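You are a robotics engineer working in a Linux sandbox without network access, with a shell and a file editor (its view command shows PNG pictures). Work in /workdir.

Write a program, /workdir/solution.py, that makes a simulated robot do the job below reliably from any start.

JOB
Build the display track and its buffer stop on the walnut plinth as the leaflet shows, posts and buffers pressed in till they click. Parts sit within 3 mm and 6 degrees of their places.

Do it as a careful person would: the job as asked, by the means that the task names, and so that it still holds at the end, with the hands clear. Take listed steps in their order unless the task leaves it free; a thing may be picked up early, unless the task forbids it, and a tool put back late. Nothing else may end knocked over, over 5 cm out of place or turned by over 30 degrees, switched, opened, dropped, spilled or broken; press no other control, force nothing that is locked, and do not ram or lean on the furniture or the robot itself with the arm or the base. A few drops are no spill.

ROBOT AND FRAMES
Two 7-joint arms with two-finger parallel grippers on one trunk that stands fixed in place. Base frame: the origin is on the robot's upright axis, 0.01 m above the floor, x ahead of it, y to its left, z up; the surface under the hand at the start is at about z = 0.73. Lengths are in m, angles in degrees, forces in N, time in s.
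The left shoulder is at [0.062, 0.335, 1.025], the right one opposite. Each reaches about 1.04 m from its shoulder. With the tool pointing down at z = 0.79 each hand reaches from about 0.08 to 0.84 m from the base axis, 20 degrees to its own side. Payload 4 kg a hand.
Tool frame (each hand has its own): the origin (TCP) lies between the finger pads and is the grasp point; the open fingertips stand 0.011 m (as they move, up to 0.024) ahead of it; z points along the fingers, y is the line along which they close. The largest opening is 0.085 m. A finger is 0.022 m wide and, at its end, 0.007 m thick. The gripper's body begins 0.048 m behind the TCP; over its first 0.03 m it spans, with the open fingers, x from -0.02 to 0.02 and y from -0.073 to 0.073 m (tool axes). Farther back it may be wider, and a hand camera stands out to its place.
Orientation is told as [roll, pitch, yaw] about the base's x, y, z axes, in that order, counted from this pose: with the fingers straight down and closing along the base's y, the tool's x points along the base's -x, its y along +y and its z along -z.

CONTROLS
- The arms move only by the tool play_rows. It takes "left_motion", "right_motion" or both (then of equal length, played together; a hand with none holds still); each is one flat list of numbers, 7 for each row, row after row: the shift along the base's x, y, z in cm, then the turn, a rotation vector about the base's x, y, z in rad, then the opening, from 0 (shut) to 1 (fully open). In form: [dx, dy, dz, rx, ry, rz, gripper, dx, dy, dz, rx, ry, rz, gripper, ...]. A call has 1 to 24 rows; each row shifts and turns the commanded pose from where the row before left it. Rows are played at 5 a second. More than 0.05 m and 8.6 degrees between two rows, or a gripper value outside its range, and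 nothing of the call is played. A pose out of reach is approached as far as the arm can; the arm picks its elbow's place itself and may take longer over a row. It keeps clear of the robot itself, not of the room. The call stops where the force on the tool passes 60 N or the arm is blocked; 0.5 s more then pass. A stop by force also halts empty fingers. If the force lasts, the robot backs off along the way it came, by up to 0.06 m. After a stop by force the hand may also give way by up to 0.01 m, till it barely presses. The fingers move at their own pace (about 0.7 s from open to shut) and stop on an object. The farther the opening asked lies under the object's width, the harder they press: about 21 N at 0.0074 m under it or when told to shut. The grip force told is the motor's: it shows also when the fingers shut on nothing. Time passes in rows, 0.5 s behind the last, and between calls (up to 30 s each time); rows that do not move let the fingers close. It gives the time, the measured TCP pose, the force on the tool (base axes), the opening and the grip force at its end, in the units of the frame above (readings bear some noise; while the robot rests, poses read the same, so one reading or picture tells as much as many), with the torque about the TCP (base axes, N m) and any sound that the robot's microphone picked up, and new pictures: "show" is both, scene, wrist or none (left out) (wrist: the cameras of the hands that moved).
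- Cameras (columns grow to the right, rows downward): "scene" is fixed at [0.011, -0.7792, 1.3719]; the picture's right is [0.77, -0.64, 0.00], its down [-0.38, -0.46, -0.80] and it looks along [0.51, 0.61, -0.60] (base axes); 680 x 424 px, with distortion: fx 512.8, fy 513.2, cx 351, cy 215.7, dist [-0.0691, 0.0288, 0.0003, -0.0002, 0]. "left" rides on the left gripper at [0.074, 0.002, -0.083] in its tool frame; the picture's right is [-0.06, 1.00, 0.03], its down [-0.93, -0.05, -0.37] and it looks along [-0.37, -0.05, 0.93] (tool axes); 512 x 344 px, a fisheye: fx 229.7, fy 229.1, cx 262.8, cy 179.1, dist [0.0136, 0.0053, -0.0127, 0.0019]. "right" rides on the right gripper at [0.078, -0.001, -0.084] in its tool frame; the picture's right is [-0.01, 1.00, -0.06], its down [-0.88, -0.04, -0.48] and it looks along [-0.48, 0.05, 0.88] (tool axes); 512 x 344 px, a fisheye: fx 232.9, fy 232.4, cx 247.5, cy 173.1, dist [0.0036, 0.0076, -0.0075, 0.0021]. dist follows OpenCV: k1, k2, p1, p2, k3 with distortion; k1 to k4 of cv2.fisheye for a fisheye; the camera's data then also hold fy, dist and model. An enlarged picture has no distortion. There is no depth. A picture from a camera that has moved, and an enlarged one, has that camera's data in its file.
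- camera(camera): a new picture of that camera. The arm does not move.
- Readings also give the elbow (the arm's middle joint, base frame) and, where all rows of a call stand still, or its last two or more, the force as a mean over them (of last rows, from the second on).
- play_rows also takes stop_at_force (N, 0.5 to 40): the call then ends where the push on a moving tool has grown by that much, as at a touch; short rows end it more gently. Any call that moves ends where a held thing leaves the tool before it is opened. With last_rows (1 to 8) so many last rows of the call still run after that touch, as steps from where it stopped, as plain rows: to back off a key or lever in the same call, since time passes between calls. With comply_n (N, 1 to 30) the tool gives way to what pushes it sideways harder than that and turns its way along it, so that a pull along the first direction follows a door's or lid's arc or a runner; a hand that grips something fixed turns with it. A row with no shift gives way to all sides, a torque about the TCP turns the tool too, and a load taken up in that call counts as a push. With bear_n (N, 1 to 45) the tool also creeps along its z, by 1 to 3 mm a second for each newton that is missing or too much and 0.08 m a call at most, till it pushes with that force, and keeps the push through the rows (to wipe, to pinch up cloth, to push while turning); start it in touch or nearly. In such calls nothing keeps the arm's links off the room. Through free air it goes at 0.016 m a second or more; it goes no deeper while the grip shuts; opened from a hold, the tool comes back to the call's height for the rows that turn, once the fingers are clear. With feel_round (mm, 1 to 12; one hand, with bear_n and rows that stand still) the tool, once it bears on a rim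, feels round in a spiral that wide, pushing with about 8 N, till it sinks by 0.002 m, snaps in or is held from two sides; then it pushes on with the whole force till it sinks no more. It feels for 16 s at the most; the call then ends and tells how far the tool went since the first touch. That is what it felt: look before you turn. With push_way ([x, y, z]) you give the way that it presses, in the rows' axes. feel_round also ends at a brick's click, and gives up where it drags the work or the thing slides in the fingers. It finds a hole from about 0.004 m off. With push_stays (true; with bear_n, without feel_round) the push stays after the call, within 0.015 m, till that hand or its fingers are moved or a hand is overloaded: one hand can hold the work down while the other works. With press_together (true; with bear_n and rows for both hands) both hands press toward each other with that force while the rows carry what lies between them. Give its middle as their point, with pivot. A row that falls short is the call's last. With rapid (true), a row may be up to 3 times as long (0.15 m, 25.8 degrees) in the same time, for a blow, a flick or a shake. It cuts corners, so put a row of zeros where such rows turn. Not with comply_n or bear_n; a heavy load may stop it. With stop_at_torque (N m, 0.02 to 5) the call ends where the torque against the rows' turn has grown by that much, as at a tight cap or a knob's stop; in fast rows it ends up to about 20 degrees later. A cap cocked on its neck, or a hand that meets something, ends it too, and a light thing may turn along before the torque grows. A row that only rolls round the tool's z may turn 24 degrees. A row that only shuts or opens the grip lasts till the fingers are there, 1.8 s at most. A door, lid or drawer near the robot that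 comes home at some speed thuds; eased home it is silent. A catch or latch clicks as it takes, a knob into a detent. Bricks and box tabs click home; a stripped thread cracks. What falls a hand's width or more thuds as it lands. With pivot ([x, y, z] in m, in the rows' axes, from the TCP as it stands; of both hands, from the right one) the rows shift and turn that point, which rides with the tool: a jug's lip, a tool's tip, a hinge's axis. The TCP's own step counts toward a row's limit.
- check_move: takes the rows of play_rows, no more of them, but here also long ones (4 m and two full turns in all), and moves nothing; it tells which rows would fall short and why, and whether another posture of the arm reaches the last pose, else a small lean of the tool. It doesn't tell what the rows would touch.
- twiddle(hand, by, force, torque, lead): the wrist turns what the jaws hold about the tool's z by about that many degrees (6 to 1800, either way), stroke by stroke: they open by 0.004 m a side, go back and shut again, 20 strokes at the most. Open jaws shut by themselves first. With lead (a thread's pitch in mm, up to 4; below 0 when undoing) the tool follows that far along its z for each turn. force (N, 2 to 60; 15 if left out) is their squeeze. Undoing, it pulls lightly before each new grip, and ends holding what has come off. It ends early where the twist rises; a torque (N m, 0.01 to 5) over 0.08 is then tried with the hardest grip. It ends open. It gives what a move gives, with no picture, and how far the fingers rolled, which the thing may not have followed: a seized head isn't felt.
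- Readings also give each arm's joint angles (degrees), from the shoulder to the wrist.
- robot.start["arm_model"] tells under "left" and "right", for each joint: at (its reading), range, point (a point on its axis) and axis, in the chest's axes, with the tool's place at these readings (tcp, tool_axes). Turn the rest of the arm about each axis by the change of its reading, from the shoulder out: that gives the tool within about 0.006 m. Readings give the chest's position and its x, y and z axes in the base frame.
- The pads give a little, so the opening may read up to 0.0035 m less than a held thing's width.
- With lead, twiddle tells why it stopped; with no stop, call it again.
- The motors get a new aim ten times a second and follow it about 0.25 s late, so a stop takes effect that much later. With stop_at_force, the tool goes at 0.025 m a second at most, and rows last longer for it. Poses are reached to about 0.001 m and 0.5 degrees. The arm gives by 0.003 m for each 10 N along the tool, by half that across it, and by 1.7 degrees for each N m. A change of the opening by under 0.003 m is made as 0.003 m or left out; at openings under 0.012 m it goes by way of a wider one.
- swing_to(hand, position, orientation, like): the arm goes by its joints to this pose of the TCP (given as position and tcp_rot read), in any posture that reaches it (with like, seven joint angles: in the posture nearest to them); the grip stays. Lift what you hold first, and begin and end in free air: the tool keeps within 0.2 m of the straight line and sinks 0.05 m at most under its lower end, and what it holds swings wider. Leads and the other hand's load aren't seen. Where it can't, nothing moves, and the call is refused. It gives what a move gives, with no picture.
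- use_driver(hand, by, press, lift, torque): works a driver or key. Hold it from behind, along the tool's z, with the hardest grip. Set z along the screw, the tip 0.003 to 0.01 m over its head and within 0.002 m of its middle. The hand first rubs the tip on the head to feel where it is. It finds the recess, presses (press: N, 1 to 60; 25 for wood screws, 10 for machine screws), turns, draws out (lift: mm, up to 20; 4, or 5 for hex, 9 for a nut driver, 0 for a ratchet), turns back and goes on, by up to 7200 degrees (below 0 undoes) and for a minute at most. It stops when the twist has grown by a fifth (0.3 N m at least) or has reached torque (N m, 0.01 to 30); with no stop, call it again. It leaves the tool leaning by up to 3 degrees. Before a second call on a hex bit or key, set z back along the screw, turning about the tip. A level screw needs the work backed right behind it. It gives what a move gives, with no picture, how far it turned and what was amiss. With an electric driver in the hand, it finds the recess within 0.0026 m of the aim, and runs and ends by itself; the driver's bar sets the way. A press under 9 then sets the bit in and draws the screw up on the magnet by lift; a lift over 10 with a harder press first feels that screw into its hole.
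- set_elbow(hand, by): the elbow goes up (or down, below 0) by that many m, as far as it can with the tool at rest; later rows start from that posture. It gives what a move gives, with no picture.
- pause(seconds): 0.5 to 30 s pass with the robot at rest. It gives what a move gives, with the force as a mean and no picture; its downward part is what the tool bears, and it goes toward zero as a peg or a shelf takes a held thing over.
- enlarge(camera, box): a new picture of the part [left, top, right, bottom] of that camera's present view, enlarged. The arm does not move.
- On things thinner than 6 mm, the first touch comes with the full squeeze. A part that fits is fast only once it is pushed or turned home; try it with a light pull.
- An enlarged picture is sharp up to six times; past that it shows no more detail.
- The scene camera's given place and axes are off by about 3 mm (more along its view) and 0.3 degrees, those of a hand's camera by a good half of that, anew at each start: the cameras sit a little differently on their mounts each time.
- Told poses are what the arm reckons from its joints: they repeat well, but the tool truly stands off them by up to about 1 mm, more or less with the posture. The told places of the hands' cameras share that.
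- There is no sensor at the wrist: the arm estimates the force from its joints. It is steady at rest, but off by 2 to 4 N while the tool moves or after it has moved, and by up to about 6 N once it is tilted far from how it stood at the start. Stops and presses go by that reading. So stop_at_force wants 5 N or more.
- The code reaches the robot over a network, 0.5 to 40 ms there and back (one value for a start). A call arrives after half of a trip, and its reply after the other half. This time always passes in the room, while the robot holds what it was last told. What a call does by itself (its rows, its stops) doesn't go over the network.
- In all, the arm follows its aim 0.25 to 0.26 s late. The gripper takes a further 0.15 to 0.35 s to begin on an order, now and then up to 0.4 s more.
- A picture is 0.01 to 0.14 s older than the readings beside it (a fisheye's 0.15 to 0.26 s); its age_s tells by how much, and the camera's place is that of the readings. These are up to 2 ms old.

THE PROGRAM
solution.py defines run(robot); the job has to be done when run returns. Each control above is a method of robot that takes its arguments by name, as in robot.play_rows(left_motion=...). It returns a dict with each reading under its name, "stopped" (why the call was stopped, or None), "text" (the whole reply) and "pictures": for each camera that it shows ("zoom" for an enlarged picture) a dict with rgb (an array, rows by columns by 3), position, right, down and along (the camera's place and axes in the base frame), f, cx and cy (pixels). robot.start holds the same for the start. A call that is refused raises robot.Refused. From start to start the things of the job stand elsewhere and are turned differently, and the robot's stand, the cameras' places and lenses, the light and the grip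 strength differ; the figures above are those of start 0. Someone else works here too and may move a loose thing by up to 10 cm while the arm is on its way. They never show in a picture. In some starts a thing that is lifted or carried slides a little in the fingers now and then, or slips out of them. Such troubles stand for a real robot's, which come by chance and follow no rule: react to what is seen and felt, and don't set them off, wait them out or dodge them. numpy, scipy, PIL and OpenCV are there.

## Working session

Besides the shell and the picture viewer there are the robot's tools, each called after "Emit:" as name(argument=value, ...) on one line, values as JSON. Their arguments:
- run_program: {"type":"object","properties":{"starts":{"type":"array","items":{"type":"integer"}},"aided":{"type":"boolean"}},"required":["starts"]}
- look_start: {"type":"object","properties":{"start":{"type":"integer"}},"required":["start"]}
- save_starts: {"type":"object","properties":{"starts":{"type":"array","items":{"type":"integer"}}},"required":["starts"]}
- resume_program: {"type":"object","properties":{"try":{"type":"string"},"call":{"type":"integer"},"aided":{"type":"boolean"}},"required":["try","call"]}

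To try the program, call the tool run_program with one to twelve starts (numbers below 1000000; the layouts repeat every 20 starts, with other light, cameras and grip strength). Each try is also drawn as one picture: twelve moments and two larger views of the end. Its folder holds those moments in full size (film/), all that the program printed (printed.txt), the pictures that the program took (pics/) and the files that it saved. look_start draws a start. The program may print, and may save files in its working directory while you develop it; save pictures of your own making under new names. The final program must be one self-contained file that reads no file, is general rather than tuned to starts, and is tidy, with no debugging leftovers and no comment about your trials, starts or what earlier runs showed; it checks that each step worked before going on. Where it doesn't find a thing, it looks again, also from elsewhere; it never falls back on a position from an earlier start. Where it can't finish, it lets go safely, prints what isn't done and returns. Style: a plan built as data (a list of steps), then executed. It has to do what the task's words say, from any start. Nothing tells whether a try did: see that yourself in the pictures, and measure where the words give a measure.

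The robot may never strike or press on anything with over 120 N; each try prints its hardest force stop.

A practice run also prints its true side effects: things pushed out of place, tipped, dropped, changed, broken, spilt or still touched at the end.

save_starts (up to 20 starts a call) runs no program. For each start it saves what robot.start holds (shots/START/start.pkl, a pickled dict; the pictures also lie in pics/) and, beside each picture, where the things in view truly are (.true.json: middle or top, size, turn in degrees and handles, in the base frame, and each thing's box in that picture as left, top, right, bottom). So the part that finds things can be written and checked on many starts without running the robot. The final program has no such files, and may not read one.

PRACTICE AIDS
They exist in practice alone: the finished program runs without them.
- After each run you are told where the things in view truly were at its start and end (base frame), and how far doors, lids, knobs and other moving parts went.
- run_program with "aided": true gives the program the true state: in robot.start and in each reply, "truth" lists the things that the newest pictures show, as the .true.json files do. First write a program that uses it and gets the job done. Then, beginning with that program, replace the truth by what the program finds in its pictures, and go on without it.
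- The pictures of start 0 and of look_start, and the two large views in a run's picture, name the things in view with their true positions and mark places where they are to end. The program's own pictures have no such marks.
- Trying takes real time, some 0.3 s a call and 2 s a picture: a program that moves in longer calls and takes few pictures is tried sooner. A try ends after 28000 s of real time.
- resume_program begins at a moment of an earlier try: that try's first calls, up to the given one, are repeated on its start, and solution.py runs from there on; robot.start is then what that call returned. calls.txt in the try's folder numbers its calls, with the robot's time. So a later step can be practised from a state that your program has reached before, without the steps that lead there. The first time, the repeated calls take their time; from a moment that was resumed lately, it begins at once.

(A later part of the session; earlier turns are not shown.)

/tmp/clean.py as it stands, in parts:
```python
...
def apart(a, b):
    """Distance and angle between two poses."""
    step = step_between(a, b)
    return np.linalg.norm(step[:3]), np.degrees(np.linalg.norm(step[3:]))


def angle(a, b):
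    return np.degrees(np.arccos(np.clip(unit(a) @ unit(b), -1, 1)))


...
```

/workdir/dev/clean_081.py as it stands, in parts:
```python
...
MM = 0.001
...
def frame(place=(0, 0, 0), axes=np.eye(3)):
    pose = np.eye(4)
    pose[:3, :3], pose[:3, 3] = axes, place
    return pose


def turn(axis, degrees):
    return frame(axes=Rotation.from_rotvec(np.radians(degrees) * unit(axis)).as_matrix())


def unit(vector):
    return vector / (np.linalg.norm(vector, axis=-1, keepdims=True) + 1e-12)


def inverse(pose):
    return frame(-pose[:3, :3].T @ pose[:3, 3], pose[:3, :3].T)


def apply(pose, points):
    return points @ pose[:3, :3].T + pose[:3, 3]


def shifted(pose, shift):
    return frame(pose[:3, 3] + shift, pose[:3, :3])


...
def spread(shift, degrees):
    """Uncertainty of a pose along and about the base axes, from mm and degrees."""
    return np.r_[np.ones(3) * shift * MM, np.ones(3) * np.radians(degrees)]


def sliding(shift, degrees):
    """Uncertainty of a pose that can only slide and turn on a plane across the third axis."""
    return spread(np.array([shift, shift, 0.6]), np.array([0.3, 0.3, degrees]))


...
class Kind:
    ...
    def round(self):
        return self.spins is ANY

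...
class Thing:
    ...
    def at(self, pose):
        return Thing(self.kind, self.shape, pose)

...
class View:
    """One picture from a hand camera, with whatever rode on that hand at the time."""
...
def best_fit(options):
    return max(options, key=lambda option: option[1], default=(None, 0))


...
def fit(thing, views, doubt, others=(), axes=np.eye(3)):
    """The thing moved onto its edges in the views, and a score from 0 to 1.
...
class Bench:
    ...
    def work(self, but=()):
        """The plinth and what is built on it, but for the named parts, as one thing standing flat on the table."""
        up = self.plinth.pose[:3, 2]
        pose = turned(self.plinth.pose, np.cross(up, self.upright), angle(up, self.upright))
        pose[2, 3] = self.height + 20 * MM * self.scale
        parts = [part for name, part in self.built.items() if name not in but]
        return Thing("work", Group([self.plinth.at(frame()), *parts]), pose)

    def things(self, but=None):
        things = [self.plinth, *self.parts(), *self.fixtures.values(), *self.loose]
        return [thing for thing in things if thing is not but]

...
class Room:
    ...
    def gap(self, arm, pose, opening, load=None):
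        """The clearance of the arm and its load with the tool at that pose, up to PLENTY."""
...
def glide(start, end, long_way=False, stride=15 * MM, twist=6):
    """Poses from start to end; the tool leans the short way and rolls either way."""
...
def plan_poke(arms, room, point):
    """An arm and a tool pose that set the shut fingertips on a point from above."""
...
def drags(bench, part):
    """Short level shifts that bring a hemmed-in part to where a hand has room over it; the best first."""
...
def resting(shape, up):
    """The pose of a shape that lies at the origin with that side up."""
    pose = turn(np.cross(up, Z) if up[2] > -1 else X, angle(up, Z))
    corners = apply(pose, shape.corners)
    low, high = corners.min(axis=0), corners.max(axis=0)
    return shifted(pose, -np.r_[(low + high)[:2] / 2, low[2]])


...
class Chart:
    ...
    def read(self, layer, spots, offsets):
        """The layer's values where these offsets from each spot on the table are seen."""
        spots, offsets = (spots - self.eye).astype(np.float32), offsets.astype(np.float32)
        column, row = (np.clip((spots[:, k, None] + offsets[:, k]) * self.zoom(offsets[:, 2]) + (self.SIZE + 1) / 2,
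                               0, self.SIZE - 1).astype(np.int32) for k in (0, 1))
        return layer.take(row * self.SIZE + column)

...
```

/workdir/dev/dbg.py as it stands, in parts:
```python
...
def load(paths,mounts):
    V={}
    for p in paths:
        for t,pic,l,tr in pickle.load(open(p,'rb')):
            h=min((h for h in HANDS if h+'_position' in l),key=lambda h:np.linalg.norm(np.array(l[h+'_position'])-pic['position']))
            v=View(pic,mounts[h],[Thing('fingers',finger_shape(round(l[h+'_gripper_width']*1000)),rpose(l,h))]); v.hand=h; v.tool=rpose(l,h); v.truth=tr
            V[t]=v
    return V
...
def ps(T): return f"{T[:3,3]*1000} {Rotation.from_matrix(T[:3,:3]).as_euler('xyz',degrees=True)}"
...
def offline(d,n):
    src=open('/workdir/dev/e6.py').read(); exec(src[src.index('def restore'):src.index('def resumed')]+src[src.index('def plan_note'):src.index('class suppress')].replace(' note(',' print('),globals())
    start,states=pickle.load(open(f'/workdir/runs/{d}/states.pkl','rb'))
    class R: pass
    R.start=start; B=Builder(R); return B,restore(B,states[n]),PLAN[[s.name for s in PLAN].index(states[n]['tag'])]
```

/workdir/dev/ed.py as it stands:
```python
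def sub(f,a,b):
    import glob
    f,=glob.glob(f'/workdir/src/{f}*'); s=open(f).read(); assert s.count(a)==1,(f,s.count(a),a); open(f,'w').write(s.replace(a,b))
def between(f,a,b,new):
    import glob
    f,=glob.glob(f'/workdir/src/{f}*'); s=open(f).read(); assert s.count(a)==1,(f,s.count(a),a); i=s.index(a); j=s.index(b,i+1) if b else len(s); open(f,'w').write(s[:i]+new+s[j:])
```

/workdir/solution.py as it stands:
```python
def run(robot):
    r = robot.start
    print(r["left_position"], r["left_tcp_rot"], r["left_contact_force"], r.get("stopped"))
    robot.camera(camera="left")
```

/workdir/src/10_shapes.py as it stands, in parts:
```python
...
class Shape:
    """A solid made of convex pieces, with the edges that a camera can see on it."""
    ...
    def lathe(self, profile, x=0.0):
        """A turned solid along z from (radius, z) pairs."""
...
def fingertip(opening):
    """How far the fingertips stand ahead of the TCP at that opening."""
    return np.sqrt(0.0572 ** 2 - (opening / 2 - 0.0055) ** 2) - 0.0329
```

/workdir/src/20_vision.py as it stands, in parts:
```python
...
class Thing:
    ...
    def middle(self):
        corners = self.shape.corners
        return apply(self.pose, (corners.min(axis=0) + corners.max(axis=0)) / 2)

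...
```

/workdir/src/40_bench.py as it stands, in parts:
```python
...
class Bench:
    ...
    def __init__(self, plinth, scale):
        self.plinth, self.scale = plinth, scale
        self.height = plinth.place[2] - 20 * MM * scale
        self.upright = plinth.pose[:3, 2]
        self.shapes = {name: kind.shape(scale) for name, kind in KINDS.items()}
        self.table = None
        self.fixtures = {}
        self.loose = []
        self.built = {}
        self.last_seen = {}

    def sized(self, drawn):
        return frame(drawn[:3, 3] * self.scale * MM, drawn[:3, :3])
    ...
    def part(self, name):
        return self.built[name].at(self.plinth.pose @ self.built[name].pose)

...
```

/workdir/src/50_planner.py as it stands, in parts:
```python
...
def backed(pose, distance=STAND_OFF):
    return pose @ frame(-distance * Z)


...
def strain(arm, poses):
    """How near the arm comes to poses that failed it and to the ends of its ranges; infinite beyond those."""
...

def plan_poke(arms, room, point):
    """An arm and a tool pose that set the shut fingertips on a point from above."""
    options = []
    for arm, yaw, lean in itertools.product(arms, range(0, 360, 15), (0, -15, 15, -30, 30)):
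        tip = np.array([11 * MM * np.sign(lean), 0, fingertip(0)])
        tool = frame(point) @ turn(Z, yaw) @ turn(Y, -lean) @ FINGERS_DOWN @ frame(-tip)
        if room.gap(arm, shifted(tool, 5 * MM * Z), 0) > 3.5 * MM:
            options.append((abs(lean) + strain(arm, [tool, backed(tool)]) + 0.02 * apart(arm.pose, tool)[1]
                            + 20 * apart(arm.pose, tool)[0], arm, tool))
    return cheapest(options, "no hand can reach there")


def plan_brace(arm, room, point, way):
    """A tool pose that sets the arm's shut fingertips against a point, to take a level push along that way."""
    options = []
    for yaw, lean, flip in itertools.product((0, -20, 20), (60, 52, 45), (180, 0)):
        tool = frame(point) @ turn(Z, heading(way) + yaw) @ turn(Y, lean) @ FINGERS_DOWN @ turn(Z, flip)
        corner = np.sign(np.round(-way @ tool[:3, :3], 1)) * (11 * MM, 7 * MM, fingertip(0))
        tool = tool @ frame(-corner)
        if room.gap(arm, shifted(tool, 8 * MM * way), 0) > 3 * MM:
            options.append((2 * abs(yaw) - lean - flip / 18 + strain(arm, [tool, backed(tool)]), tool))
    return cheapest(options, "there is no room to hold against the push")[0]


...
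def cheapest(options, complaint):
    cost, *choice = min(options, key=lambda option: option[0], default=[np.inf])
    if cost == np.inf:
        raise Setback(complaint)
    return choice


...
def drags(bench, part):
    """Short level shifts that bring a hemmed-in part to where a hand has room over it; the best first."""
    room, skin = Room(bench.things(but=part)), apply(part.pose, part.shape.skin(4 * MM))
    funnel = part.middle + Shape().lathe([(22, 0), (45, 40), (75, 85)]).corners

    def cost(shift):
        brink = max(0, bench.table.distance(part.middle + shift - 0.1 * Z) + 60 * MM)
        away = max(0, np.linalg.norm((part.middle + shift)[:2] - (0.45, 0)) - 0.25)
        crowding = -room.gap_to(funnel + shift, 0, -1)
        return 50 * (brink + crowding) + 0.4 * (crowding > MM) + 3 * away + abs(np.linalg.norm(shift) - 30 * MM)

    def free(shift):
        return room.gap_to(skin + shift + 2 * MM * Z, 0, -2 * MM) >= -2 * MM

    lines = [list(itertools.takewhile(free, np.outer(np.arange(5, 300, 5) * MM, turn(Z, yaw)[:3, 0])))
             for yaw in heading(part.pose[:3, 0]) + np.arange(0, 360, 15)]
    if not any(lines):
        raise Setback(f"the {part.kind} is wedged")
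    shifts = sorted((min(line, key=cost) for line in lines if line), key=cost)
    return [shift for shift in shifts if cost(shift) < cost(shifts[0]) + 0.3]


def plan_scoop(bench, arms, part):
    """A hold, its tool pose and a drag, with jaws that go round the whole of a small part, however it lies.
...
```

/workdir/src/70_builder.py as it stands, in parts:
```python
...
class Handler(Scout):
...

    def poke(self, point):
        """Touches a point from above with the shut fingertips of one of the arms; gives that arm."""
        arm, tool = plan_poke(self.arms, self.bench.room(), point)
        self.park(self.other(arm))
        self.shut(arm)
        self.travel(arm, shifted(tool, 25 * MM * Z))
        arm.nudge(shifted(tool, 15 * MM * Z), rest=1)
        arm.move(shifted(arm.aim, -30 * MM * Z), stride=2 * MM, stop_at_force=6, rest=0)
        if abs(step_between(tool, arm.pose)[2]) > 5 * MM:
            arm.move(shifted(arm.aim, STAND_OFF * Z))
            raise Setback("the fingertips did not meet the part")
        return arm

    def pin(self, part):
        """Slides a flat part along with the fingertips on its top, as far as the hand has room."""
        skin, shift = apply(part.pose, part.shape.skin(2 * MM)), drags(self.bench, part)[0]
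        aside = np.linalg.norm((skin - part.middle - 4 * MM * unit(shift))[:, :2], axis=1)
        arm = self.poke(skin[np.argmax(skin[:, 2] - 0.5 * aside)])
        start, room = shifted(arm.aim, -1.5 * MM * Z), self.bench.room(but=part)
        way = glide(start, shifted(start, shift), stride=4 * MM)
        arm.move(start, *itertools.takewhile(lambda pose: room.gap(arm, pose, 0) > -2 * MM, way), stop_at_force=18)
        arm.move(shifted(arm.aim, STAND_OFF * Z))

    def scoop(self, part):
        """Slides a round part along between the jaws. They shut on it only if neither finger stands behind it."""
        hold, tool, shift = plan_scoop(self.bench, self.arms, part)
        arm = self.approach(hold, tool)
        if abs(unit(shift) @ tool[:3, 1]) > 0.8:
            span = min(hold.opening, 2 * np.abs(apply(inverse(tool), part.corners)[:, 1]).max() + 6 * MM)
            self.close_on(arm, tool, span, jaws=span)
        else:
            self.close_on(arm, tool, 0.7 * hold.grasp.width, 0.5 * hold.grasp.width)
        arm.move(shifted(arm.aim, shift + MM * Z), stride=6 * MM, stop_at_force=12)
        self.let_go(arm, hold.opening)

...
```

Emit:
resume_program(try="082_start205", call=351)

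```text
start 205: the program ran to its end; ended at 533 s after 1 calls; force stops 0; side effects: tk rail1 is still touched; picture: runs/084_start205/film.png
truly, at the start (base frame, m): walnut track plinth middle [0.544, 0.127, 0.748], turned -76.0 degrees; oak sleeper middle [0.405, 0.362, 0.746], turned 25.0 degrees; oak sleeper middle [0.347, 0.36, 0.746], turned 37.0 degrees; oak sleeper middle [0.52, 0.533, 0.746], turned -125.0 degrees; oak sleeper middle [0.355, 0.537, 0.746], turned -65.0 degrees; oak sleeper middle [0.573, 0.456, 0.746], turned -45.0 degrees; oak sleeper middle [0.471, -0.16, 0.746], turned 77.0 degrees; black rail middle [0.629, 0.145, 0.747], turned 104.0 degrees; black rail middle [0.426, 0.126, 0.753], turned -86.0 degrees; red stop beam middle [0.382, 0.481, 0.745], turned -155.0 degrees; brass stop lantern middle [0.714, -0.076, 0.756], turned 102.0 degrees; buffer stop post middle [0.584, -0.14, 0.781], turned 104.0 degrees; buffer stop post middle [0.636, -0.127, 0.781], turned 105.0 degrees; black buffer middle [0.507, -0.065, 0.746], turned 6.0 degrees; black buffer middle [0.708, -0.132, 0.746], turned -50.0 degrees; walnut valve chest middle [0.486, 0.68, 0.758], turned -48.0 degrees
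truly, at the end (base frame, m): walnut track plinth middle [0.543, 0.127, 0.748], turned -76.0 degrees; oak sleeper middle [0.511, 0.257, 0.761], turned 104.0 degrees; oak sleeper middle [0.562, 0.053, 0.761], turned 104.0 degrees; oak sleeper middle [0.532, 0.175, 0.761], turned -76.0 degrees; oak sleeper middle [0.542, 0.135, 0.761], turned 104.0 degrees; oak sleeper middle [0.522, 0.216, 0.761], turned -76.0 degrees; oak sleeper middle [0.552, 0.094, 0.761], turned 104.0 degrees; black rail middle [0.612, 0.195, 0.742], turned 102.0 degrees; black rail middle [0.571, 0.161, 0.771], turned -76.0 degrees; red stop beam middle [0.382, 0.481, 0.745], turned -155.0 degrees; brass stop lantern middle [0.714, -0.076, 0.756], turned 102.0 degrees; buffer stop post middle [0.584, -0.14, 0.781], turned 104.0 degrees; buffer stop post middle [0.636, -0.127, 0.781], turned 105.0 degrees; black buffer middle [0.708, -0.132, 0.746], turned -50.0 degrees; display track leaflet middle [0.734, 0.187, 0.869], turned -78.0 degrees; grooved rail holder middle [0.408, 0.124, 0.744], turned -86.0 degrees
[0.616, 0.1836, 0.7705] [-0.2, -15.1, 30.2] [-0.7, 1.8, 2.4] None
```

```bash
cd /workdir && cp dev/clean_081.py solution.py; export OMP_NUM_THREADS=1; cat > /tmp/r205.py <<'E'
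exec(open('dev/dbg.py').read())
import json,builtins
P=builtins.print
B,bench,step=offline('083_start205',7)
arm=B.arms[0]
def V(n):
    f=f'runs/082_start205/pics/{n}'; p=json.load(open(f+'.json')); p['rgb']=cv2.imread(f+'.png')[:,:,::-1].copy()
    return View(p,arm.mount,[])
rail=[p for p in bench.loose if p.kind=='rail'][0]
w,s=fit(bench.work(),[V('431_zoom')],sliding(6,2),bench.loose); bench.plinth.pose=w.pose
cases={}
for n in ('323_zoom','349_zoom','383_zoom','455_zoom'):
    v=V(n)
    r,s=best_fit(fit(rail.at(frame((.612,.195,bench.height))@turn(Z,102)@frame((dx*MM,0,0))@resting(rail.shape,up)),[v],spread(np.array([8,6,1]),2),bench.things(but=rail),rail.pose[:3,:3]) for dx in range(-60,20,12) for up in (Y,-Y,Z))
    cases[n]=r.pose
    P(n,round(s,2),ps(r.pose),'in plinth',ps(inverse(bench.plinth.pose)@r.pose))
pickle.dump((cases,bench.plinth.pose),open('/tmp/c205.pkl','wb'))
for n,pose in cases.items():
    rail.pose=pose; sh=drags(bench,rail); shift=sh[0]
    skin=apply(rail.pose,rail.shape.skin(2*MM)); aside=np.linalg.norm((skin-rail.middle-4*MM*unit(shift))[:,:2],axis=1)
    a,tool=plan_poke(B.arms,bench.room(),skin[np.argmax(skin[:,2]-.5*aside)])
    start,room=shifted(tool,-2*MM*Z),bench.room(but=rail)
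    P(n,[np.round(x[:2]*1000) for x in sh[:4]],a.hand,ps(tool),np.round([room.gap(a,p,0)*1000 for p in glide(start,shifted(start,shift),stride=12*MM)],1))
E
python3 /tmp/r205.py
```

```text
323_zoom 0.48 [605.41 169.25 747.23] [  4.3    0.02 103.48] in plinth [-26.04  70.41 -10.22] [  4.37   0.09 179.49]
349_zoom 0.6 [611.82 195.54 741.84] [ 87.42  -0.13 101.72] in plinth [-49.98  82.98 -15.66] [ 87.49  -0.06 177.73]
383_zoom 0.66 [611.93 194.55 742.06] [ 89.22  -0.41 101.68] in plinth [-49.    82.85 -15.44] [ 89.29  -0.33 177.68]
455_zoom 0.66 [612.29 194.43 741.98] [ 89.24  -0.36 101.71] in plinth [-48.79  83.17 -15.52] [ 89.31  -0.29 177.72]
323_zoom [array([  49., -204.]), array([-36., 151.])] left [611.1  166.64 781.85] [-180.   15. -165.] [ 3.1  3.   2.9  2.8  2.7  2.6  2.5  2.4  2.3  2.2  2.1  2.   1.9  1.8  1.7  1.6  3.6 12.5]
349_zoom [array([ -1., -15.]), array([-4., -3.]), array([-2., -5.]), array([-3., -4.])] left [612.49 191.6  768.72] [-180.    0. -150.] [ 1.3 -0.9]
383_zoom [array([ -1., -15.]), array([-4., -3.]), array([-2., -5.]), array([-3., -4.])] left [612.69 190.61 768.92] [-180.    0. -150.] [ 1.3 -1. ]
455_zoom [array([ -1., -15.]), array([-4., -2.]), array([-4., -3.]), array([-2., -5.])] left [613.05 190.49 768.84] [-180.    0. -150.] [ 1.6 -0.6]
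```

```bash
cd /workdir && python3 - <<'E'
exec(open('dev/ed.py').read())
sub('40','''        self.last_seen = {}
''','''        self.last_seen = {}
        self.dragged = []
''')
between('50','def plan_poke(','def plan_brace(','''def plan_poke(arms, room, point, stroke=np.zeros(3)):
    """An arm and a tool pose that set the shut fingertips on a point from above, with most room for a stroke."""
    options, shifts = [], 5 * MM * Z + np.linspace(0, stroke, 1 + 8 * stroke.any())
    for arm, yaw, lean in itertools.product(arms, range(0, 360, 15), (0, -15, 15, -30, 30)):
        tip = np.array([11 * MM * np.sign(lean), 0, fingertip(0)])
        tool = frame(point) @ turn(Z, yaw) @ turn(Y, -lean) @ FINGERS_DOWN @ frame(-tip)
        free = list(itertools.takewhile(lambda shift: room.gap(arm, shifted(tool, shift), 0) > 3.5 * MM, shifts))
        if free:
            distance, degrees = apart(arm.pose, tool)
            cost = abs(lean) + 0.02 * degrees + 20 * distance - 4 * len(free)
            options.append((cost + strain(arm, [tool, backed(tool)]), arm, tool))
    return cheapest(options, "no hand can reach there")


''')
sub('50','''    """Short level shifts that bring a hemmed-in part to where a hand has room over it; the best first."""
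''','''    """Short level shifts that bring a hemmed-in part to where a hand has room over it; the best first.

    They shun the places where a part was hemmed in before, and the directions in which this one would not budge.
    """
''')
sub('50','''        return 50 * (brink + crowding) + 0.4 * (crowding > MM) + 3 * away + abs(np.linalg.norm(shift) - 30 * MM)
''','''        traps = sum(np.linalg.norm(part.middle + shift - place) < 40 * MM for place, _ in bench.dragged)
        repeats = sum(angle(shift, earlier) < 25 for earlier in in_vain)
        return (50 * (brink + crowding) + 0.4 * (crowding > MM) + 0.2 * (traps + repeats) + 3 * away
                + abs(np.linalg.norm(shift) - 30 * MM))
''')
sub('50','''    funnel = part.middle + Shape().lathe([(22, 0), (45, 40), (75, 85)]).corners
''','''    funnel = part.middle + Shape().lathe([(22, 0), (45, 40), (75, 85)]).corners
    in_vain = [shift for place, shift in bench.dragged if np.linalg.norm(part.middle - place) < 6 * MM]
''')
sub('70','''    def poke(self, point):
        """Touches a point from above with the shut fingertips of one of the arms; gives that arm."""
        arm, tool = plan_poke(self.arms, self.bench.room(), point)
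''','''    def poke(self, point, stroke=np.zeros(3)):
        """Touches a point from above with the shut fingertips of one of the arms; gives that arm."""
        arm, tool = plan_poke(self.arms, self.bench.room(), point, stroke)
''')
sub('70','''        arm = self.poke(skin[np.argmax(skin[:, 2] - 0.5 * aside)])
''','''        self.bench.dragged.append((part.middle, shift))
        arm = self.poke(skin[np.argmax(skin[:, 2] - 0.5 * aside)], shift)
''')
sub('70','''        hold, tool, shift = plan_scoop(self.bench, self.arms, part)
''','''        hold, tool, shift = plan_scoop(self.bench, self.arms, part)
        self.bench.dragged.append((part.middle, shift))
''')
E
awk 'length>120 && !/note\(/ {print FILENAME":"FNR": "length}' src/*.py
export OMP_NUM_THREADS=1; cat > /tmp/r205b.py <<'E'
exec(open('dev/dbg.py').read())
import builtins
P=builtins.print
B,bench,step=offline('083_start205',7)
cases,bench.plinth.pose=pickle.load(open('/tmp/c205.pkl','rb'))
rail=[p for p in bench.loose if p.kind=='rail'][0]
for moves in (0,1):
  rail.pose=cases['383_zoom']; bench.dragged=[]
  for k in range(6):
    shift=drags(bench,rail)[0]; bench.dragged.append((rail.middle,shift))
    skin=apply(rail.pose,rail.shape.skin(2*MM)); aside=np.linalg.norm((skin-rail.middle-4*MM*unit(shift))[:,:2],axis=1)
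    t0=time.time(); a,tool=plan_poke(B.arms,bench.room(),skin[np.argmax(skin[:,2]-.5*aside)],shift)
    start,room=shifted(tool,-2*MM*Z),bench.room(but=rail)
    way=list(itertools.takewhile(lambda p:room.gap(a,p,0)>-2*MM,glide(start,shifted(start,shift),stride=4*MM))); got=(way or [start])[-1][:3,3]-start[:3,3]
    P(moves,k,np.round(rail.middle[:2]*1000),np.round(shift[:2]*1000),'got',np.round(got[:2]*1000),a.hand,ps(tool),round(time.time()-t0,1))
    if moves: rail.pose=shifted(rail.pose,got)
    if np.linalg.norm(got)>.15: break
E
python3 /tmp/r205b.py
```

```text
0 0 [612. 195.] [ -1. -15.] got [ -1. -15.] left [615.8  193.73 770.95] [-180.   15. -135.] 1.7
0 1 [612. 195.] [-39. 191.] got [-39. 191.] left [611.07 198.42 768.98] [-180.    0. -150.] 1.4
1 0 [612. 195.] [ -1. -15.] got [ -1. -15.] left [615.8  193.73 770.95] [-180.   15. -135.] 1.7
1 1 [611. 180.] [-28. 137.] got [-28. 137.] left [613.32 186.56 771.  ] [-180.   15. -135.] 0.9
1 2 [583. 317.] [-5.  2.] got [-5.  2.] left [577.92 319.74 768.92] [-180.    0.  -90.] 3.1
1 3 [578. 318.] [-8. 39.] got [-8. 39.] left [577.12 322.12 768.98] [-180.    0.  -90.] 2.8
1 4 [570. 357.] [-3.  4.] got [-3.  4.] left [566.52 360.78 768.94] [-180.    0.  -90.] 3.6
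1 5 [567. 361.] [-8. 39.] got [-8. 39.] left [565.7  365.03 768.98] [-180.    0.  -90.] 3.3
```

```bash
cd /workdir && cmp solution.py dev/clean_081.py && echo same && wc -l solution.py && ls src src_bak080 && diff -r src src_bak080 | head -200
```

```text
same
2652 solution.py
src:
00_head.py
10_shapes.py
15_kit.py
20_vision.py
30_arm.py
40_bench.py
50_planner.py
60_search.py
65_scout.py
70_builder.py

src_bak080:
00_head.py
10_shapes.py
15_kit.py
20_vision.py
30_arm.py
40_bench.py
50_planner.py
60_search.py
65_scout.py
70_builder.py
diff -r src/40_bench.py src_bak080/40_bench.py
25d24
<         self.dragged = []
diff -r src/50_planner.py src_bak080/50_planner.py
150,152c150,152
< def plan_poke(arms, room, point, stroke=np.zeros(3)):
<     """An arm and a tool pose that set the shut fingertips on a point from above, with most room for a stroke."""
<     options, shifts = [], 5 * MM * Z + np.linspace(0, stroke, 1 + 8 * stroke.any())
---
> def plan_poke(arms, room, point):
>     """An arm and a tool pose that set the shut fingertips on a point from above."""
>     options = []
156,160c156,158
<         free = list(itertools.takewhile(lambda shift: room.gap(arm, shifted(tool, shift), 0) > 3.5 * MM, shifts))
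<         if free:
<             distance, degrees = apart(arm.pose, tool)
<             cost = abs(lean) + 0.02 * degrees + 20 * distance - 4 * len(free)
<             options.append((cost + strain(arm, [tool, backed(tool)]), arm, tool))
---
>         if room.gap(arm, shifted(tool, 5 * MM * Z), 0) > 3.5 * MM:
>             options.append((abs(lean) + strain(arm, [tool, backed(tool)]) + 0.02 * apart(arm.pose, tool)[1]
>                             + 20 * apart(arm.pose, tool)[0], arm, tool))
334,337c332
<     """Short level shifts that bring a hemmed-in part to where a hand has room over it; the best first.
< 
<     They shun the places where a part was hemmed in before, and the directions in which this one would not budge.
<     """
---
>     """Short level shifts that bring a hemmed-in part to where a hand has room over it; the best first."""
340d334
<     in_vain = [shift for place, shift in bench.dragged if np.linalg.norm(part.middle - place) < 6 * MM]
346,349c340
<         traps = sum(np.linalg.norm(part.middle + shift - place) < 40 * MM for place, _ in bench.dragged)
<         repeats = sum(angle(shift, earlier) < 25 for earlier in in_vain)
<         return (50 * (brink + crowding) + 0.4 * (crowding > MM) + 0.2 * (traps + repeats) + 3 * away
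<                 + abs(np.linalg.norm(shift) - 30 * MM))
---
>         return 50 * (brink + crowding) + 0.4 * (crowding > MM) + 3 * away + abs(np.linalg.norm(shift) - 30 * MM)
diff -r src/70_builder.py src_bak080/70_builder.py
106c106
<     def poke(self, point, stroke=np.zeros(3)):
---
>     def poke(self, point):
108c108
<         arm, tool = plan_poke(self.arms, self.bench.room(), point, stroke)
---
>         arm, tool = plan_poke(self.arms, self.bench.room(), point)
123,124c123
<         self.bench.dragged.append((part.middle, shift))
<         arm = self.poke(skin[np.argmax(skin[:, 2] - 0.5 * aside)], shift)
---
>         arm = self.poke(skin[np.argmax(skin[:, 2] - 0.5 * aside)])
133d131
<         self.bench.dragged.append((part.middle, shift))
```

```bash
cd /workdir && cat res.sh mk.sh && ls dev && ls -d */ | head -50 && sed -n 1,260p src/70_builder.py
```

```text
#!/bin/sh
# res.sh RUNDIR STATE NSTEPS [extra python before]
cat > /tmp/res.py <<X
def run(robot):
    B,steps=resumed(robot,'$1',$2)
    try:
        ${4:-pass}
        for s in steps[:$3]: B.complete(s)
        B.retire()
    except Exception as e: note(traceback.format_exc()); print("CRASH",repr(e)[:200])
    pickle.dump(LOG,open('seen.pkl','wb'))
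X
/workdir/mk.sh /tmp/res.py
#!/bin/sh
cd /workdir; cat src/*.py dev/trace.py dev/e6.py "$@" > solution.py; python3 -c "import solution"
aid.py
aim.py
clean.py
clean_081.py
curve.py
data.pkl
dbg.py
e1.py
e2.py
e3.py
e4.py
e5.py
e6.py
ed.py
imb.py
measure.py
mkdata.py
ok.py
t_ident.py
t_plan.py
t_ups.py
tables.pkl
trace.py
ups.pkl
xlib.py
dev/
pics/
runs/
shots/
src/
src_bak016/
src_bak020/
src_bak024/
src_bak040/
src_bak051/
src_bak057/
src_bak060/
src_bak065/
src_bak074/
src_bak077/
src_bak080/
start0/
# --------------------------------------------------------------------------
# Handling parts
# --------------------------------------------------------------------------

class Handler(Scout):
    """Picks parts up, passes them from hand to hand and sets them down."""

    def approach(self, hold, tool):
        """Brings the hold's arm to its stand-off from the tool pose, the other one out of the way; gives the arm."""
        self.park(self.other(hold.arm))
        hold.arm.set_jaws(hold.opening)
        self.travel(hold.arm, backed(tool))
        return hold.arm

    def reach(self, arm, tool):
        """Goes gently from the stand-off to the pose; tells whether the way was free."""
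        arm.move(backed(tool, 30 * MM), rest=1)
        if not arm.nudge(tool, stop_at_force=8, rest=0):
            arm.nudge(tool, stride=3 * MM, stop_at_force=8, rest=0)
        return apart(arm.pose, tool)[0] < 3 * MM

    def close_on(self, arm, tool, width, doubt=3.5 * MM, jaws=0):
        """Reaches to the pose and closes the jaws that far round something of that width."""
        opening = arm.jaws
        if self.reach(arm, tool):
            arm.set_jaws(jaws)
            if abs(arm.width - width) < doubt:
                return
        arm.snags.append(tool)
        self.let_go(arm, opening)
        raise Setback("the fingers did not get hold of the part")

    def let_go(self, arm, opening):
        arm.load = arm.dropped = None
        arm.set_jaws(opening)
        arm.move(backed(arm.aim), stride=12 * MM)

    def shut(self, arm):
        """Shuts the empty jaws; farther back, if a part still stands between them."""
        opening = arm.jaws
        arm.set_jaws(0)
        if arm.width > 3 * MM:
            self.let_go(arm, opening)
            arm.set_jaws(0)

    def pick(self, part, hold):
        """Lifts the part; tells whether it did, or only found it shifted."""
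        arm = self.approach(hold, hold.tool(part.pose))
        view = arm.look(around(part.corners, 8 * MM))
        doubts = [spread(np.array([2, 2, 1]), 1.5), spread(np.array([5, 5, 1.3]), 6)]
        seen = refit(part, [view], doubts, self.bench.things(but=part))
        if seen is None:
            self.bench.lose(part)
            return False
        seen = right_way_round(seen, view, self.bench.things(but=part))
        shift, degrees = apart(part.pose, seen.pose)
        part.pose = seen.pose
        if shift > 4 * MM or degrees > 6:
            return False
        try:
            self.close_on(arm, hold.tool(part.pose), hold.grasp.width)
        except Setback:
            self.bench.lose(part)
            raise
        self.bench.loose.remove(part)
        arm.load = part.at(inverse(arm.pose) @ part.pose @ hold.spin)
        arm.move(shifted(arm.aim, 12 * MM * Z), shifted(arm.aim, STAND_OFF * Z), stride=10 * MM, rest=0)
        return True

    def see_load(self, arm, views=()):
        """Measures how the load sits between the pads."""
        views = views or [arm.look(around(arm.carried(arm.pose)[0].corners, 8 * MM))]
        pose, doubt = arm.pose, spread if KINDS[arm.load.kind].round else sliding
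        part = refit(arm.carried(pose)[0], views, [doubt(1, 2), doubt(4, 5), doubt(6, 15)],
                     self.bench.things(), pose[:3, [2, 0, 1]])
        if part is None:
            arm.play([np.zeros(6)])
            raise Setback(f"the {arm.load.kind} sits askew in the fingers")
        arm.load = part.at(inverse(pose) @ part.pose)

    def hand_over(self, transfer):
        giver, taker, grasp = transfer.pick.arm, transfer.put.arm, transfer.put.grasp
        taker.set_jaws(grasp.width + 16 * MM)
        self.travel(giver, transfer.meeting @ inverse(giver.load.pose))
        self.travel(taker, backed(transfer.meeting @ grasp.tool))
        self.see_load(giver)
        part = giver.carried(giver.pose)[0]
        part = refit(part, [taker.look(part.corners)], [spread(1.5, 1.5)], giver.body(giver.pose, giver.width)) or part
        self.close_on(taker, part.pose @ grasp.tool, grasp.width)
        taker.load = part.at(inverse(taker.pose) @ part.pose)
        self.let_go(giver, giver.width + 12 * MM)
        self.park(giver)

    def set_down(self, arm, pose):
        """Lowers the load to about that pose, until it touches the table, and lets go."""
        tool = pose @ inverse(arm.load.pose)
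        self.travel(arm, shifted(tool, STAND_OFF * Z))
        arm.nudge(shifted(tool, -10 * MM * Z), stride=3 * MM, stop_at_force=6, rest=0)
        self.bench.lose(arm.carried(arm.pose)[0])
        self.let_go(arm, arm.width + 14 * MM)

    def unload(self, arm):
        self.park(self.other(arm))
        self.set_down(arm, plan_unloading(self.bench, arm))

    def poke(self, point, stroke=np.zeros(3)):
        """Touches a point from above with the shut fingertips of one of the arms; gives that arm."""
        arm, tool = plan_poke(self.arms, self.bench.room(), point, stroke)
        self.park(self.other(arm))
        self.shut(arm)
        self.travel(arm, shifted(tool, 25 * MM * Z))
        arm.nudge(shifted(tool, 15 * MM * Z), rest=1)
        arm.move(shifted(arm.aim, -30 * MM * Z), stride=2 * MM, stop_at_force=6, rest=0)
        if abs(step_between(tool, arm.pose)[2]) > 5 * MM:
            arm.move(shifted(arm.aim, STAND_OFF * Z))
            raise Setback("the fingertips did not meet the part")
        return arm

    def pin(self, part):
        """Slides a flat part along with the fingertips on its top, as far as the hand has room."""
        skin, shift = apply(part.pose, part.shape.skin(2 * MM)), drags(self.bench, part)[0]
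        aside = np.linalg.norm((skin - part.middle - 4 * MM * unit(shift))[:, :2], axis=1)
        self.bench.dragged.append((part.middle, shift))
        arm = self.poke(skin[np.argmax(skin[:, 2] - 0.5 * aside)], shift)
        start, room = shifted(arm.aim, -1.5 * MM * Z), self.bench.room(but=part)
        way = glide(start, shifted(start, shift), stride=4 * MM)
        arm.move(start, *itertools.takewhile(lambda pose: room.gap(arm, pose, 0) > -2 * MM, way), stop_at_force=18)
        arm.move(shifted(arm.aim, STAND_OFF * Z))

    def scoop(self, part):
        """Slides a round part along between the jaws. They shut on it only if neither finger stands behind it."""
        hold, tool, shift = plan_scoop(self.bench, self.arms, part)
        self.bench.dragged.append((part.middle, shift))
        arm = self.approach(hold, tool)
        if abs(unit(shift) @ tool[:3, 1]) > 0.8:
            span = min(hold.opening, 2 * np.abs(apply(inverse(tool), part.corners)[:, 1]).max() + 6 * MM)
            self.close_on(arm, tool, span, jaws=span)
        else:
            self.close_on(arm, tool, 0.7 * hold.grasp.width, 0.5 * hold.grasp.width)
        arm.move(shifted(arm.aim, shift + MM * Z), stride=6 * MM, stop_at_force=12)
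        self.let_go(arm, hold.opening)

    def drag(self, part):
        """Slides a part that cannot be taken properly into the open."""
        try:
            (self.scoop if KINDS[part.kind].round else self.pin)(part)
        finally:
            self.bench.lose(part)

    def fetch(self, kind, seat, helpers):
        """Gets a part into a hand, held so that it can go into the seat; gives that hold."""
        bench = self.bench
        for _ in range(6):
            parts = self.find_parts(kind)
            strays = [part for part in parts if bench.plinth.distance(part.corners - 15 * MM * Z).min() < 0]
            parts = strays[:1] or parts
            transfer = plan_transfer(bench, self.arms, parts, seat, helpers)
            plan_note(transfer, parts, seat)
            if transfer is None:
                self.drag(parts[0])
            elif self.pick(transfer.part, transfer.pick):
                if transfer.meeting is not None:
                    self.hand_over(transfer)
                if transfer.stopover is None:
                    return transfer.put
                self.see_load(transfer.put.arm)
                self.set_down(transfer.put.arm, transfer.stopover @ transfer.put.spin)
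        raise Setback(f"no {kind} could be taken the right way")

    def free_hands(self):
        """Brings both hands up and empties them."""
        for arm in self.arms:
            with suppress(Setback):
                arm.play([np.zeros(6)])
            if arm.dropped:
                self.bench.lose(arm.dropped)
                arm.dropped = None
                arm.set_jaws(arm.width + 12 * MM)
            if self.room_for(arm).gap(arm, arm.pose, arm.width, arm.load) < 15 * MM:
                arm.move(shifted(arm.aim, STAND_OFF * Z), stride=10 * MM)
        for arm in self.arms:
            if arm.load:
                self.unload(arm)


# --------------------------------------------------------------------------
# Building
# --------------------------------------------------------------------------

TRIES = 9
TOLERANCE = 2.3 * MM
SWINGS = np.array([1.5, 1.8, 2.1, 2.1, 2.3, 2.3]) * MM
WIGGLES = (0, 1.3 * MM, 2.4 * MM)
FEELS = np.array(2 * [(0, 0.4), (0, 1.3), (0, -0.5), (1, 0.4), (-1, 0.4), (0, 2.2), (0, -1.4)]) * MM
DRIVES = [(12, 1.1, np.inf), (21, 1.3, 3.6), (26, 1.3, 0)]
CHAMFER = 1.3 * MM
FIRM = 40
PRESSES = [(18, -np.inf), (FIRM, CHAMFER)]


class Insertion:
    """An arm's load on its way into a step's seat. Lengths count along that way, short of the seat."""

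    def __init__(self, bench, step, hold):
        self.bench, self.step, self.arm, self.spin = bench, step, hold.arm, hold.spin
        self.depth = step.depth * MM * bench.scale

    @property
    def way(self):
        return self.bench.way(self.step)

    @property
    def sideways(self):
        return self.bench.plinth.pose[:3, 1]

    @property
    def short(self):
        return step_between(self.arm.pose, self.tool(0))[:3] @ self.way

    @property
    def sunk(self):
        return self.depth - self.short

    def tool(self, short):
        return shifted(self.bench.seat(self.step) @ self.spin @ inverse(self.arm.load.pose), -short * self.way)

    def line_up(self, offset=0):
        for short in self.depth + np.array([4, 2]) * MM:
            self.arm.nudge(shifted(self.tool(short), offset), self.bench.seated(self.step, short).place, rest=1)
            note("lined", short * 1000, step_between(self.tool(0) @ self.arm.load.pose, self.arm.pose @ self.arm.load.pose) * 1000)

    def go_to(self, short, stride, **options):
        self.arm.move(shifted(self.arm.aim, (self.short - short) * self.way), stride=stride, rest=0, **options)
        note("missing", self.short * 1000)

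    def wiggle(self, radius, lean):
        """Leans that far along the way and spirals across it, so that the load finds its seat.

        A part that is half in already is only moved from side to side.
        """
        way, sideways, roundness = self.way, self.sideways, self.short > self.depth / 2
        base, centre = shifted(self.arm.aim, lean * way), self.arm.carried(self.arm.pose)[0].place
        poses = []
        for share in np.linspace(0, 1, 23):
            offset = np.cos(17 * share) * sideways + roundness * np.sin(17 * share) * np.cross(way, sideways)
            twist = 0.4 * roundness * radius / MM * np.sin(10 * share)
            poses.append(shifted(turned(base, way, twist, centre), radius * np.sqrt(share) * offset))
        if radius:
            self.arm.move(*poses, base, rest=0)


class Builder(Handler):
    """Does the leaflet's steps."""

    def clicked(self):
        return any(arm.clicks for arm in self.arms)

    def is_fast(self, step):
        """Whether the step's part has just clicked home or holds others, so that it is not to be taken out again."""
        holds_others = any(later.into is step and later.name in self.bench.built for later in PLAN)
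```

```bash
cd /workdir && cat dev/e6.py && sed -n 1,120p dev/trace.py && ls runs | tail -30 && sed -n 345,362p runs/082_start205/calls.txt | cut -c1-160
```

```text
LOG=[]
def pack(v): return (v.picture,v.mount.offset,v.riders[0].pose)
def judge(B,guess,slotted,view,close,thing,score):
    thing=thing or guess
    if score>.3: note(f'J {guess.kind} slot{int(slotted)} score {score:.2f} at {thing.middle*1000} up {thing.pose[2,:3]} n{len(LOG)}')
    if len(LOG)<0 and (B.bench.built or B.bench.last_seen or score>.33): LOG.append(dict(kind=guess.kind,pose=guess.pose,slotted=slotted,view=pack(view),close=pack(close),known=[(x.kind,x.pose,x.shape.size*1000) for x in B.bench.things()],table=B.bench.table.pose))
def plan_note(t,parts,seat):
    if t is None: return note('PLAN none',[ps(p.pose) for p in parts])
    lean=lambda T:round(angle(T[:3,2],-Z))
    note(f'PLAN {t.part.kind} at {t.part.middle*1000} up {t.part.pose[2,:3]} {t.pick.arm.hand} lean {lean(t.pick.tool(t.part.pose))} c{t.pick.cost:.0f} -> {t.put.arm.hand} lean {lean(t.put.tool(seat if t.stopover is None else t.stopover))} c{t.put.cost:.0f}','' if t.meeting is None else f'MEET {t.meeting[:3,3]*1000}','' if t.stopover is None else f'STOP {ps(t.stopover)}')
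class suppress:
    def __init__(s,*a): pass
    def __enter__(s): pass
    def __exit__(s,t,e,tb):
        if t is Setback: note('suppressed',e); return True
import builtins
def print(*a): note('PRINT',*a); builtins.print(*a)
def quietly(f):
    def g(*a,**k):
        old=QUIET[0]; QUIET[0]=True
        try: return f(*a,**k)
        finally: QUIET[0]=old
    return g
Scout.scan=quietly(Scout.scan); Scout.survey=quietly(Scout.survey)
STATES=[]
def state(B,tag):
    b=B.bench; P=lambda t:(t.kind,t.pose.copy(),t.shape.size*1000)
    STATES.append(dict(tag=tag,call=_N[0],plinth=P(b.plinth),height=b.height,upright=b.upright,table=b.table.pose,fixtures=[P(t) for t in b.fixtures.values()],loose=[P(t) for t in b.loose],built={n:P(t) for n,t in b.built.items()},last=dict(b.last_seen),
        arms=[dict(offset=a.mount.offset,aim=a.aim,jaws=a.jaws,snags=list(a.snags),reading={k:v for k,v in a.reading.items() if k!='pictures'}) for a in B.arms]))
    pickle.dump((START[0],STATES),open('states.pkl','wb'))
_attempt=Builder.attempt
def attempt(B,step):
    note(f'STEP {step.name} call {_N[0]} state {len(STATES)} cpu {time.process_time():.0f} rss {__import__('resource').getrusage(0).ru_maxrss//1000} missing {dict(B.bench.missing())}'); state(B,step.name); CUR[0]=step
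    return _attempt(B,step)
Builder.attempt=attempt
_find=Scout.find_parts
def find_parts(B,kind):
    n=_N[0]; r=_find(B,kind)
    if _N[0]!=n: note('FOUND state',len(STATES)); state(B,CUR[0].name)
    return r
Scout.find_parts=find_parts
_sq=Builder.squeeze
def _squeeze(B,step):
    note(f'SQUEEZE call {_N[0]} state {len(STATES)}'); state(B,step.name); return _sq(B,step)
Builder.squeeze=_squeeze
START=[None]; CUR=[None]
_run=run
def run(robot):
    START[0]=robot.start
    try: _run(Spy(robot))
    except Exception as e: note(traceback.format_exc()); print("CRASH",repr(e)[:200])
    pickle.dump(LOG,open('seen.pkl','wb'))
def restore(B,S):
    SH=lambda k,s:(leaflet_shape(s) if k=='leaflet' else b.shapes[k])
    k,P,s=S['plinth']; b=B.bench=Bench(Thing(k,plinth_shape(s),P),s); T=lambda e:Thing(e[0],SH(e[0],e[2]),e[1])
    b.height,b.upright,b.table=S['height'],S['upright'],Thing('table',TABLE,S['table'])
    b.fixtures={e[0]:T(e) for e in S['fixtures']}; b.loose=[T(e) for e in S['loose']]; b.built={n:T(e) for n,e in S['built'].items()}; b.last_seen=S['last']
    for a,e in zip(B.arms,S['arms']):
        a.mount.offset,a.mount.doubt,a.aim,a.jaws,a.snags,a.reading=e['offset'],.7*MM,e['aim'],e['jaws'],e['snags'],e['reading']
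    return b
def resumed(robot,d,n):
    start,states=pickle.load(open(f'/workdir/runs/{d}/states.pkl','rb')); S=states[n]
    r=Spy(robot); r.start=START[0]=start; B=Builder(r); restore(B,S); _N[0]=S['call']
    CUR[0]=PLAN[[s.name for s in PLAN].index(S['tag'])]
    return B,PLAN[[s.name for s in PLAN].index(S['tag']):]

import pickle,time,traceback,os
np.set_printoptions(precision=2,suppress=True,linewidth=200)
_L=open('trace.txt','w'); _N=[0,0]
import builtins
def note(*a): builtins.print(*a,file=_L,flush=True)
def ps(T): return f"{T[:3,3]*1000} {Rotation.from_matrix(T[:3,:3]).as_euler('xyz',degrees=True)}"
class Spy:
    def __init__(s,r): s._r=r; s.start=r.start; s.Refused=r.Refused; s.truth=r.start.get('truth')
    def __getattr__(s,n):
        def f(**k):
            r=getattr(s._r,n)(**k); _N[0]+=1
            if r.get('truth'): s.truth=r['truth']
            if n in('play_rows','swing_to','pause','set_elbow'):
                for h in HANDS:
                    if h+'_motion' in k or k.get('hand')==h:
                        m=np.array(k.get(h+'_motion',[0]*7)).reshape(-1,7); o={a:b for a,b in k.items() if 'motion' not in a and n=='play_rows'}
                        extra=[l for l in r['text'].split('\n') if l.strip() and not l.startswith(('left_','right_','chest','time_s')) and 'joints allow' not in l and not l.startswith('stops so far')]
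                        note(f"  #{_N[0]} t{r['time_s']:.0f} {h[0]} n{len(m)} d{m[:,:3].sum(0)*10} {o or ''} -> {np.array(r[h+'_position'])*1000} F{np.array(r[h+'_contact_force'])} w{r[h+'_gripper_width']*1000:.1f} g{r[h+'_grip_force']} J7 {r[h+'_joint angles'][6]} E{np.array(r[h+'_elbow'])} | {' '.join(extra).replace('the force on the tool changed by as much as was asked; the commanded pose now lies on the row','FORCE')[:330]}")
            elif n=='check_move' and 'fall short' in r['text']: note('  check:',r['text'][:300])
            return r
        return f
def draw(things,v,others=(),label=''):
    im=v.picture['rgb'][:,:,::-1].copy()
    for t in things:
        p=probe(t,v,1.2*MM,[o for o in others if o is not t])
        if not len(p.points): continue
        w=p.match(np.zeros(len(p.points)),.3*MM)[1]
        for u,a in zip(v.project(p.points),w):
            cv2.circle(im,tuple(int(c*16) for c in u),12,(0,int(255*min(1,2*a)),int(255*min(1,2-2*a))) if a>.25 else (255,0,255),-1,cv2.LINE_AA,4)
    cv2.putText(im,label,(3,14),0,.5,(0,0,0),3); cv2.putText(im,label,(3,14),0,.5,(0,255,255),1)
    return im
_fit=fit
def fit(thing,views,doubt,others=(),axes=np.eye(3)):
    t,sc=_fit(thing,views,doubt,others,axes)
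    if not QUIET[0]:
        _N[1]+=1; d=step_between(thing.pose,t.pose)
        note(f"  fit{_N[1]} {thing.kind} {sc:.2f} moved {d[:3]*1000} {np.degrees(d[3:])}")
        cv2.imwrite(f'f{_N[1]:03d}.jpg',draw([t],views[-1],others,f'{_N[1]} {thing.kind} {sc:.2f}'),[1,92])
    return t,sc
QUIET=[False]
078_start183
078_start184
078_start185
078_start186
078_start187
078_start188
078_start189
078_start190
079_start190
080_start190
081_start191
081_start192
081_start193
081_start194
081_start195
081_start196
081_start197
081_start198
082_start199
082_start200
082_start201
082_start202
082_start203
082_start204
082_start205
082_start206
083_start205
083_start225
083_start245
084_start205
345 514.6 s enlarge
346 525.3 s play_rows
347 525.4 s check_move
348 528.1 s play_rows
349 529.0 s play_rows
350 531.6 s play_rows
351 533.4 s play_rows
352 534.7 s play_rows
353 534.8 s check_move
354 537.6 s play_rows
355 540.3 s play_rows
356 540.3 s camera
357 540.3 s enlarge
358 540.6 s enlarge
359 540.7 s enlarge
360 541.0 s enlarge
361 541.5 s enlarge
362 552.0 s play_rows
```

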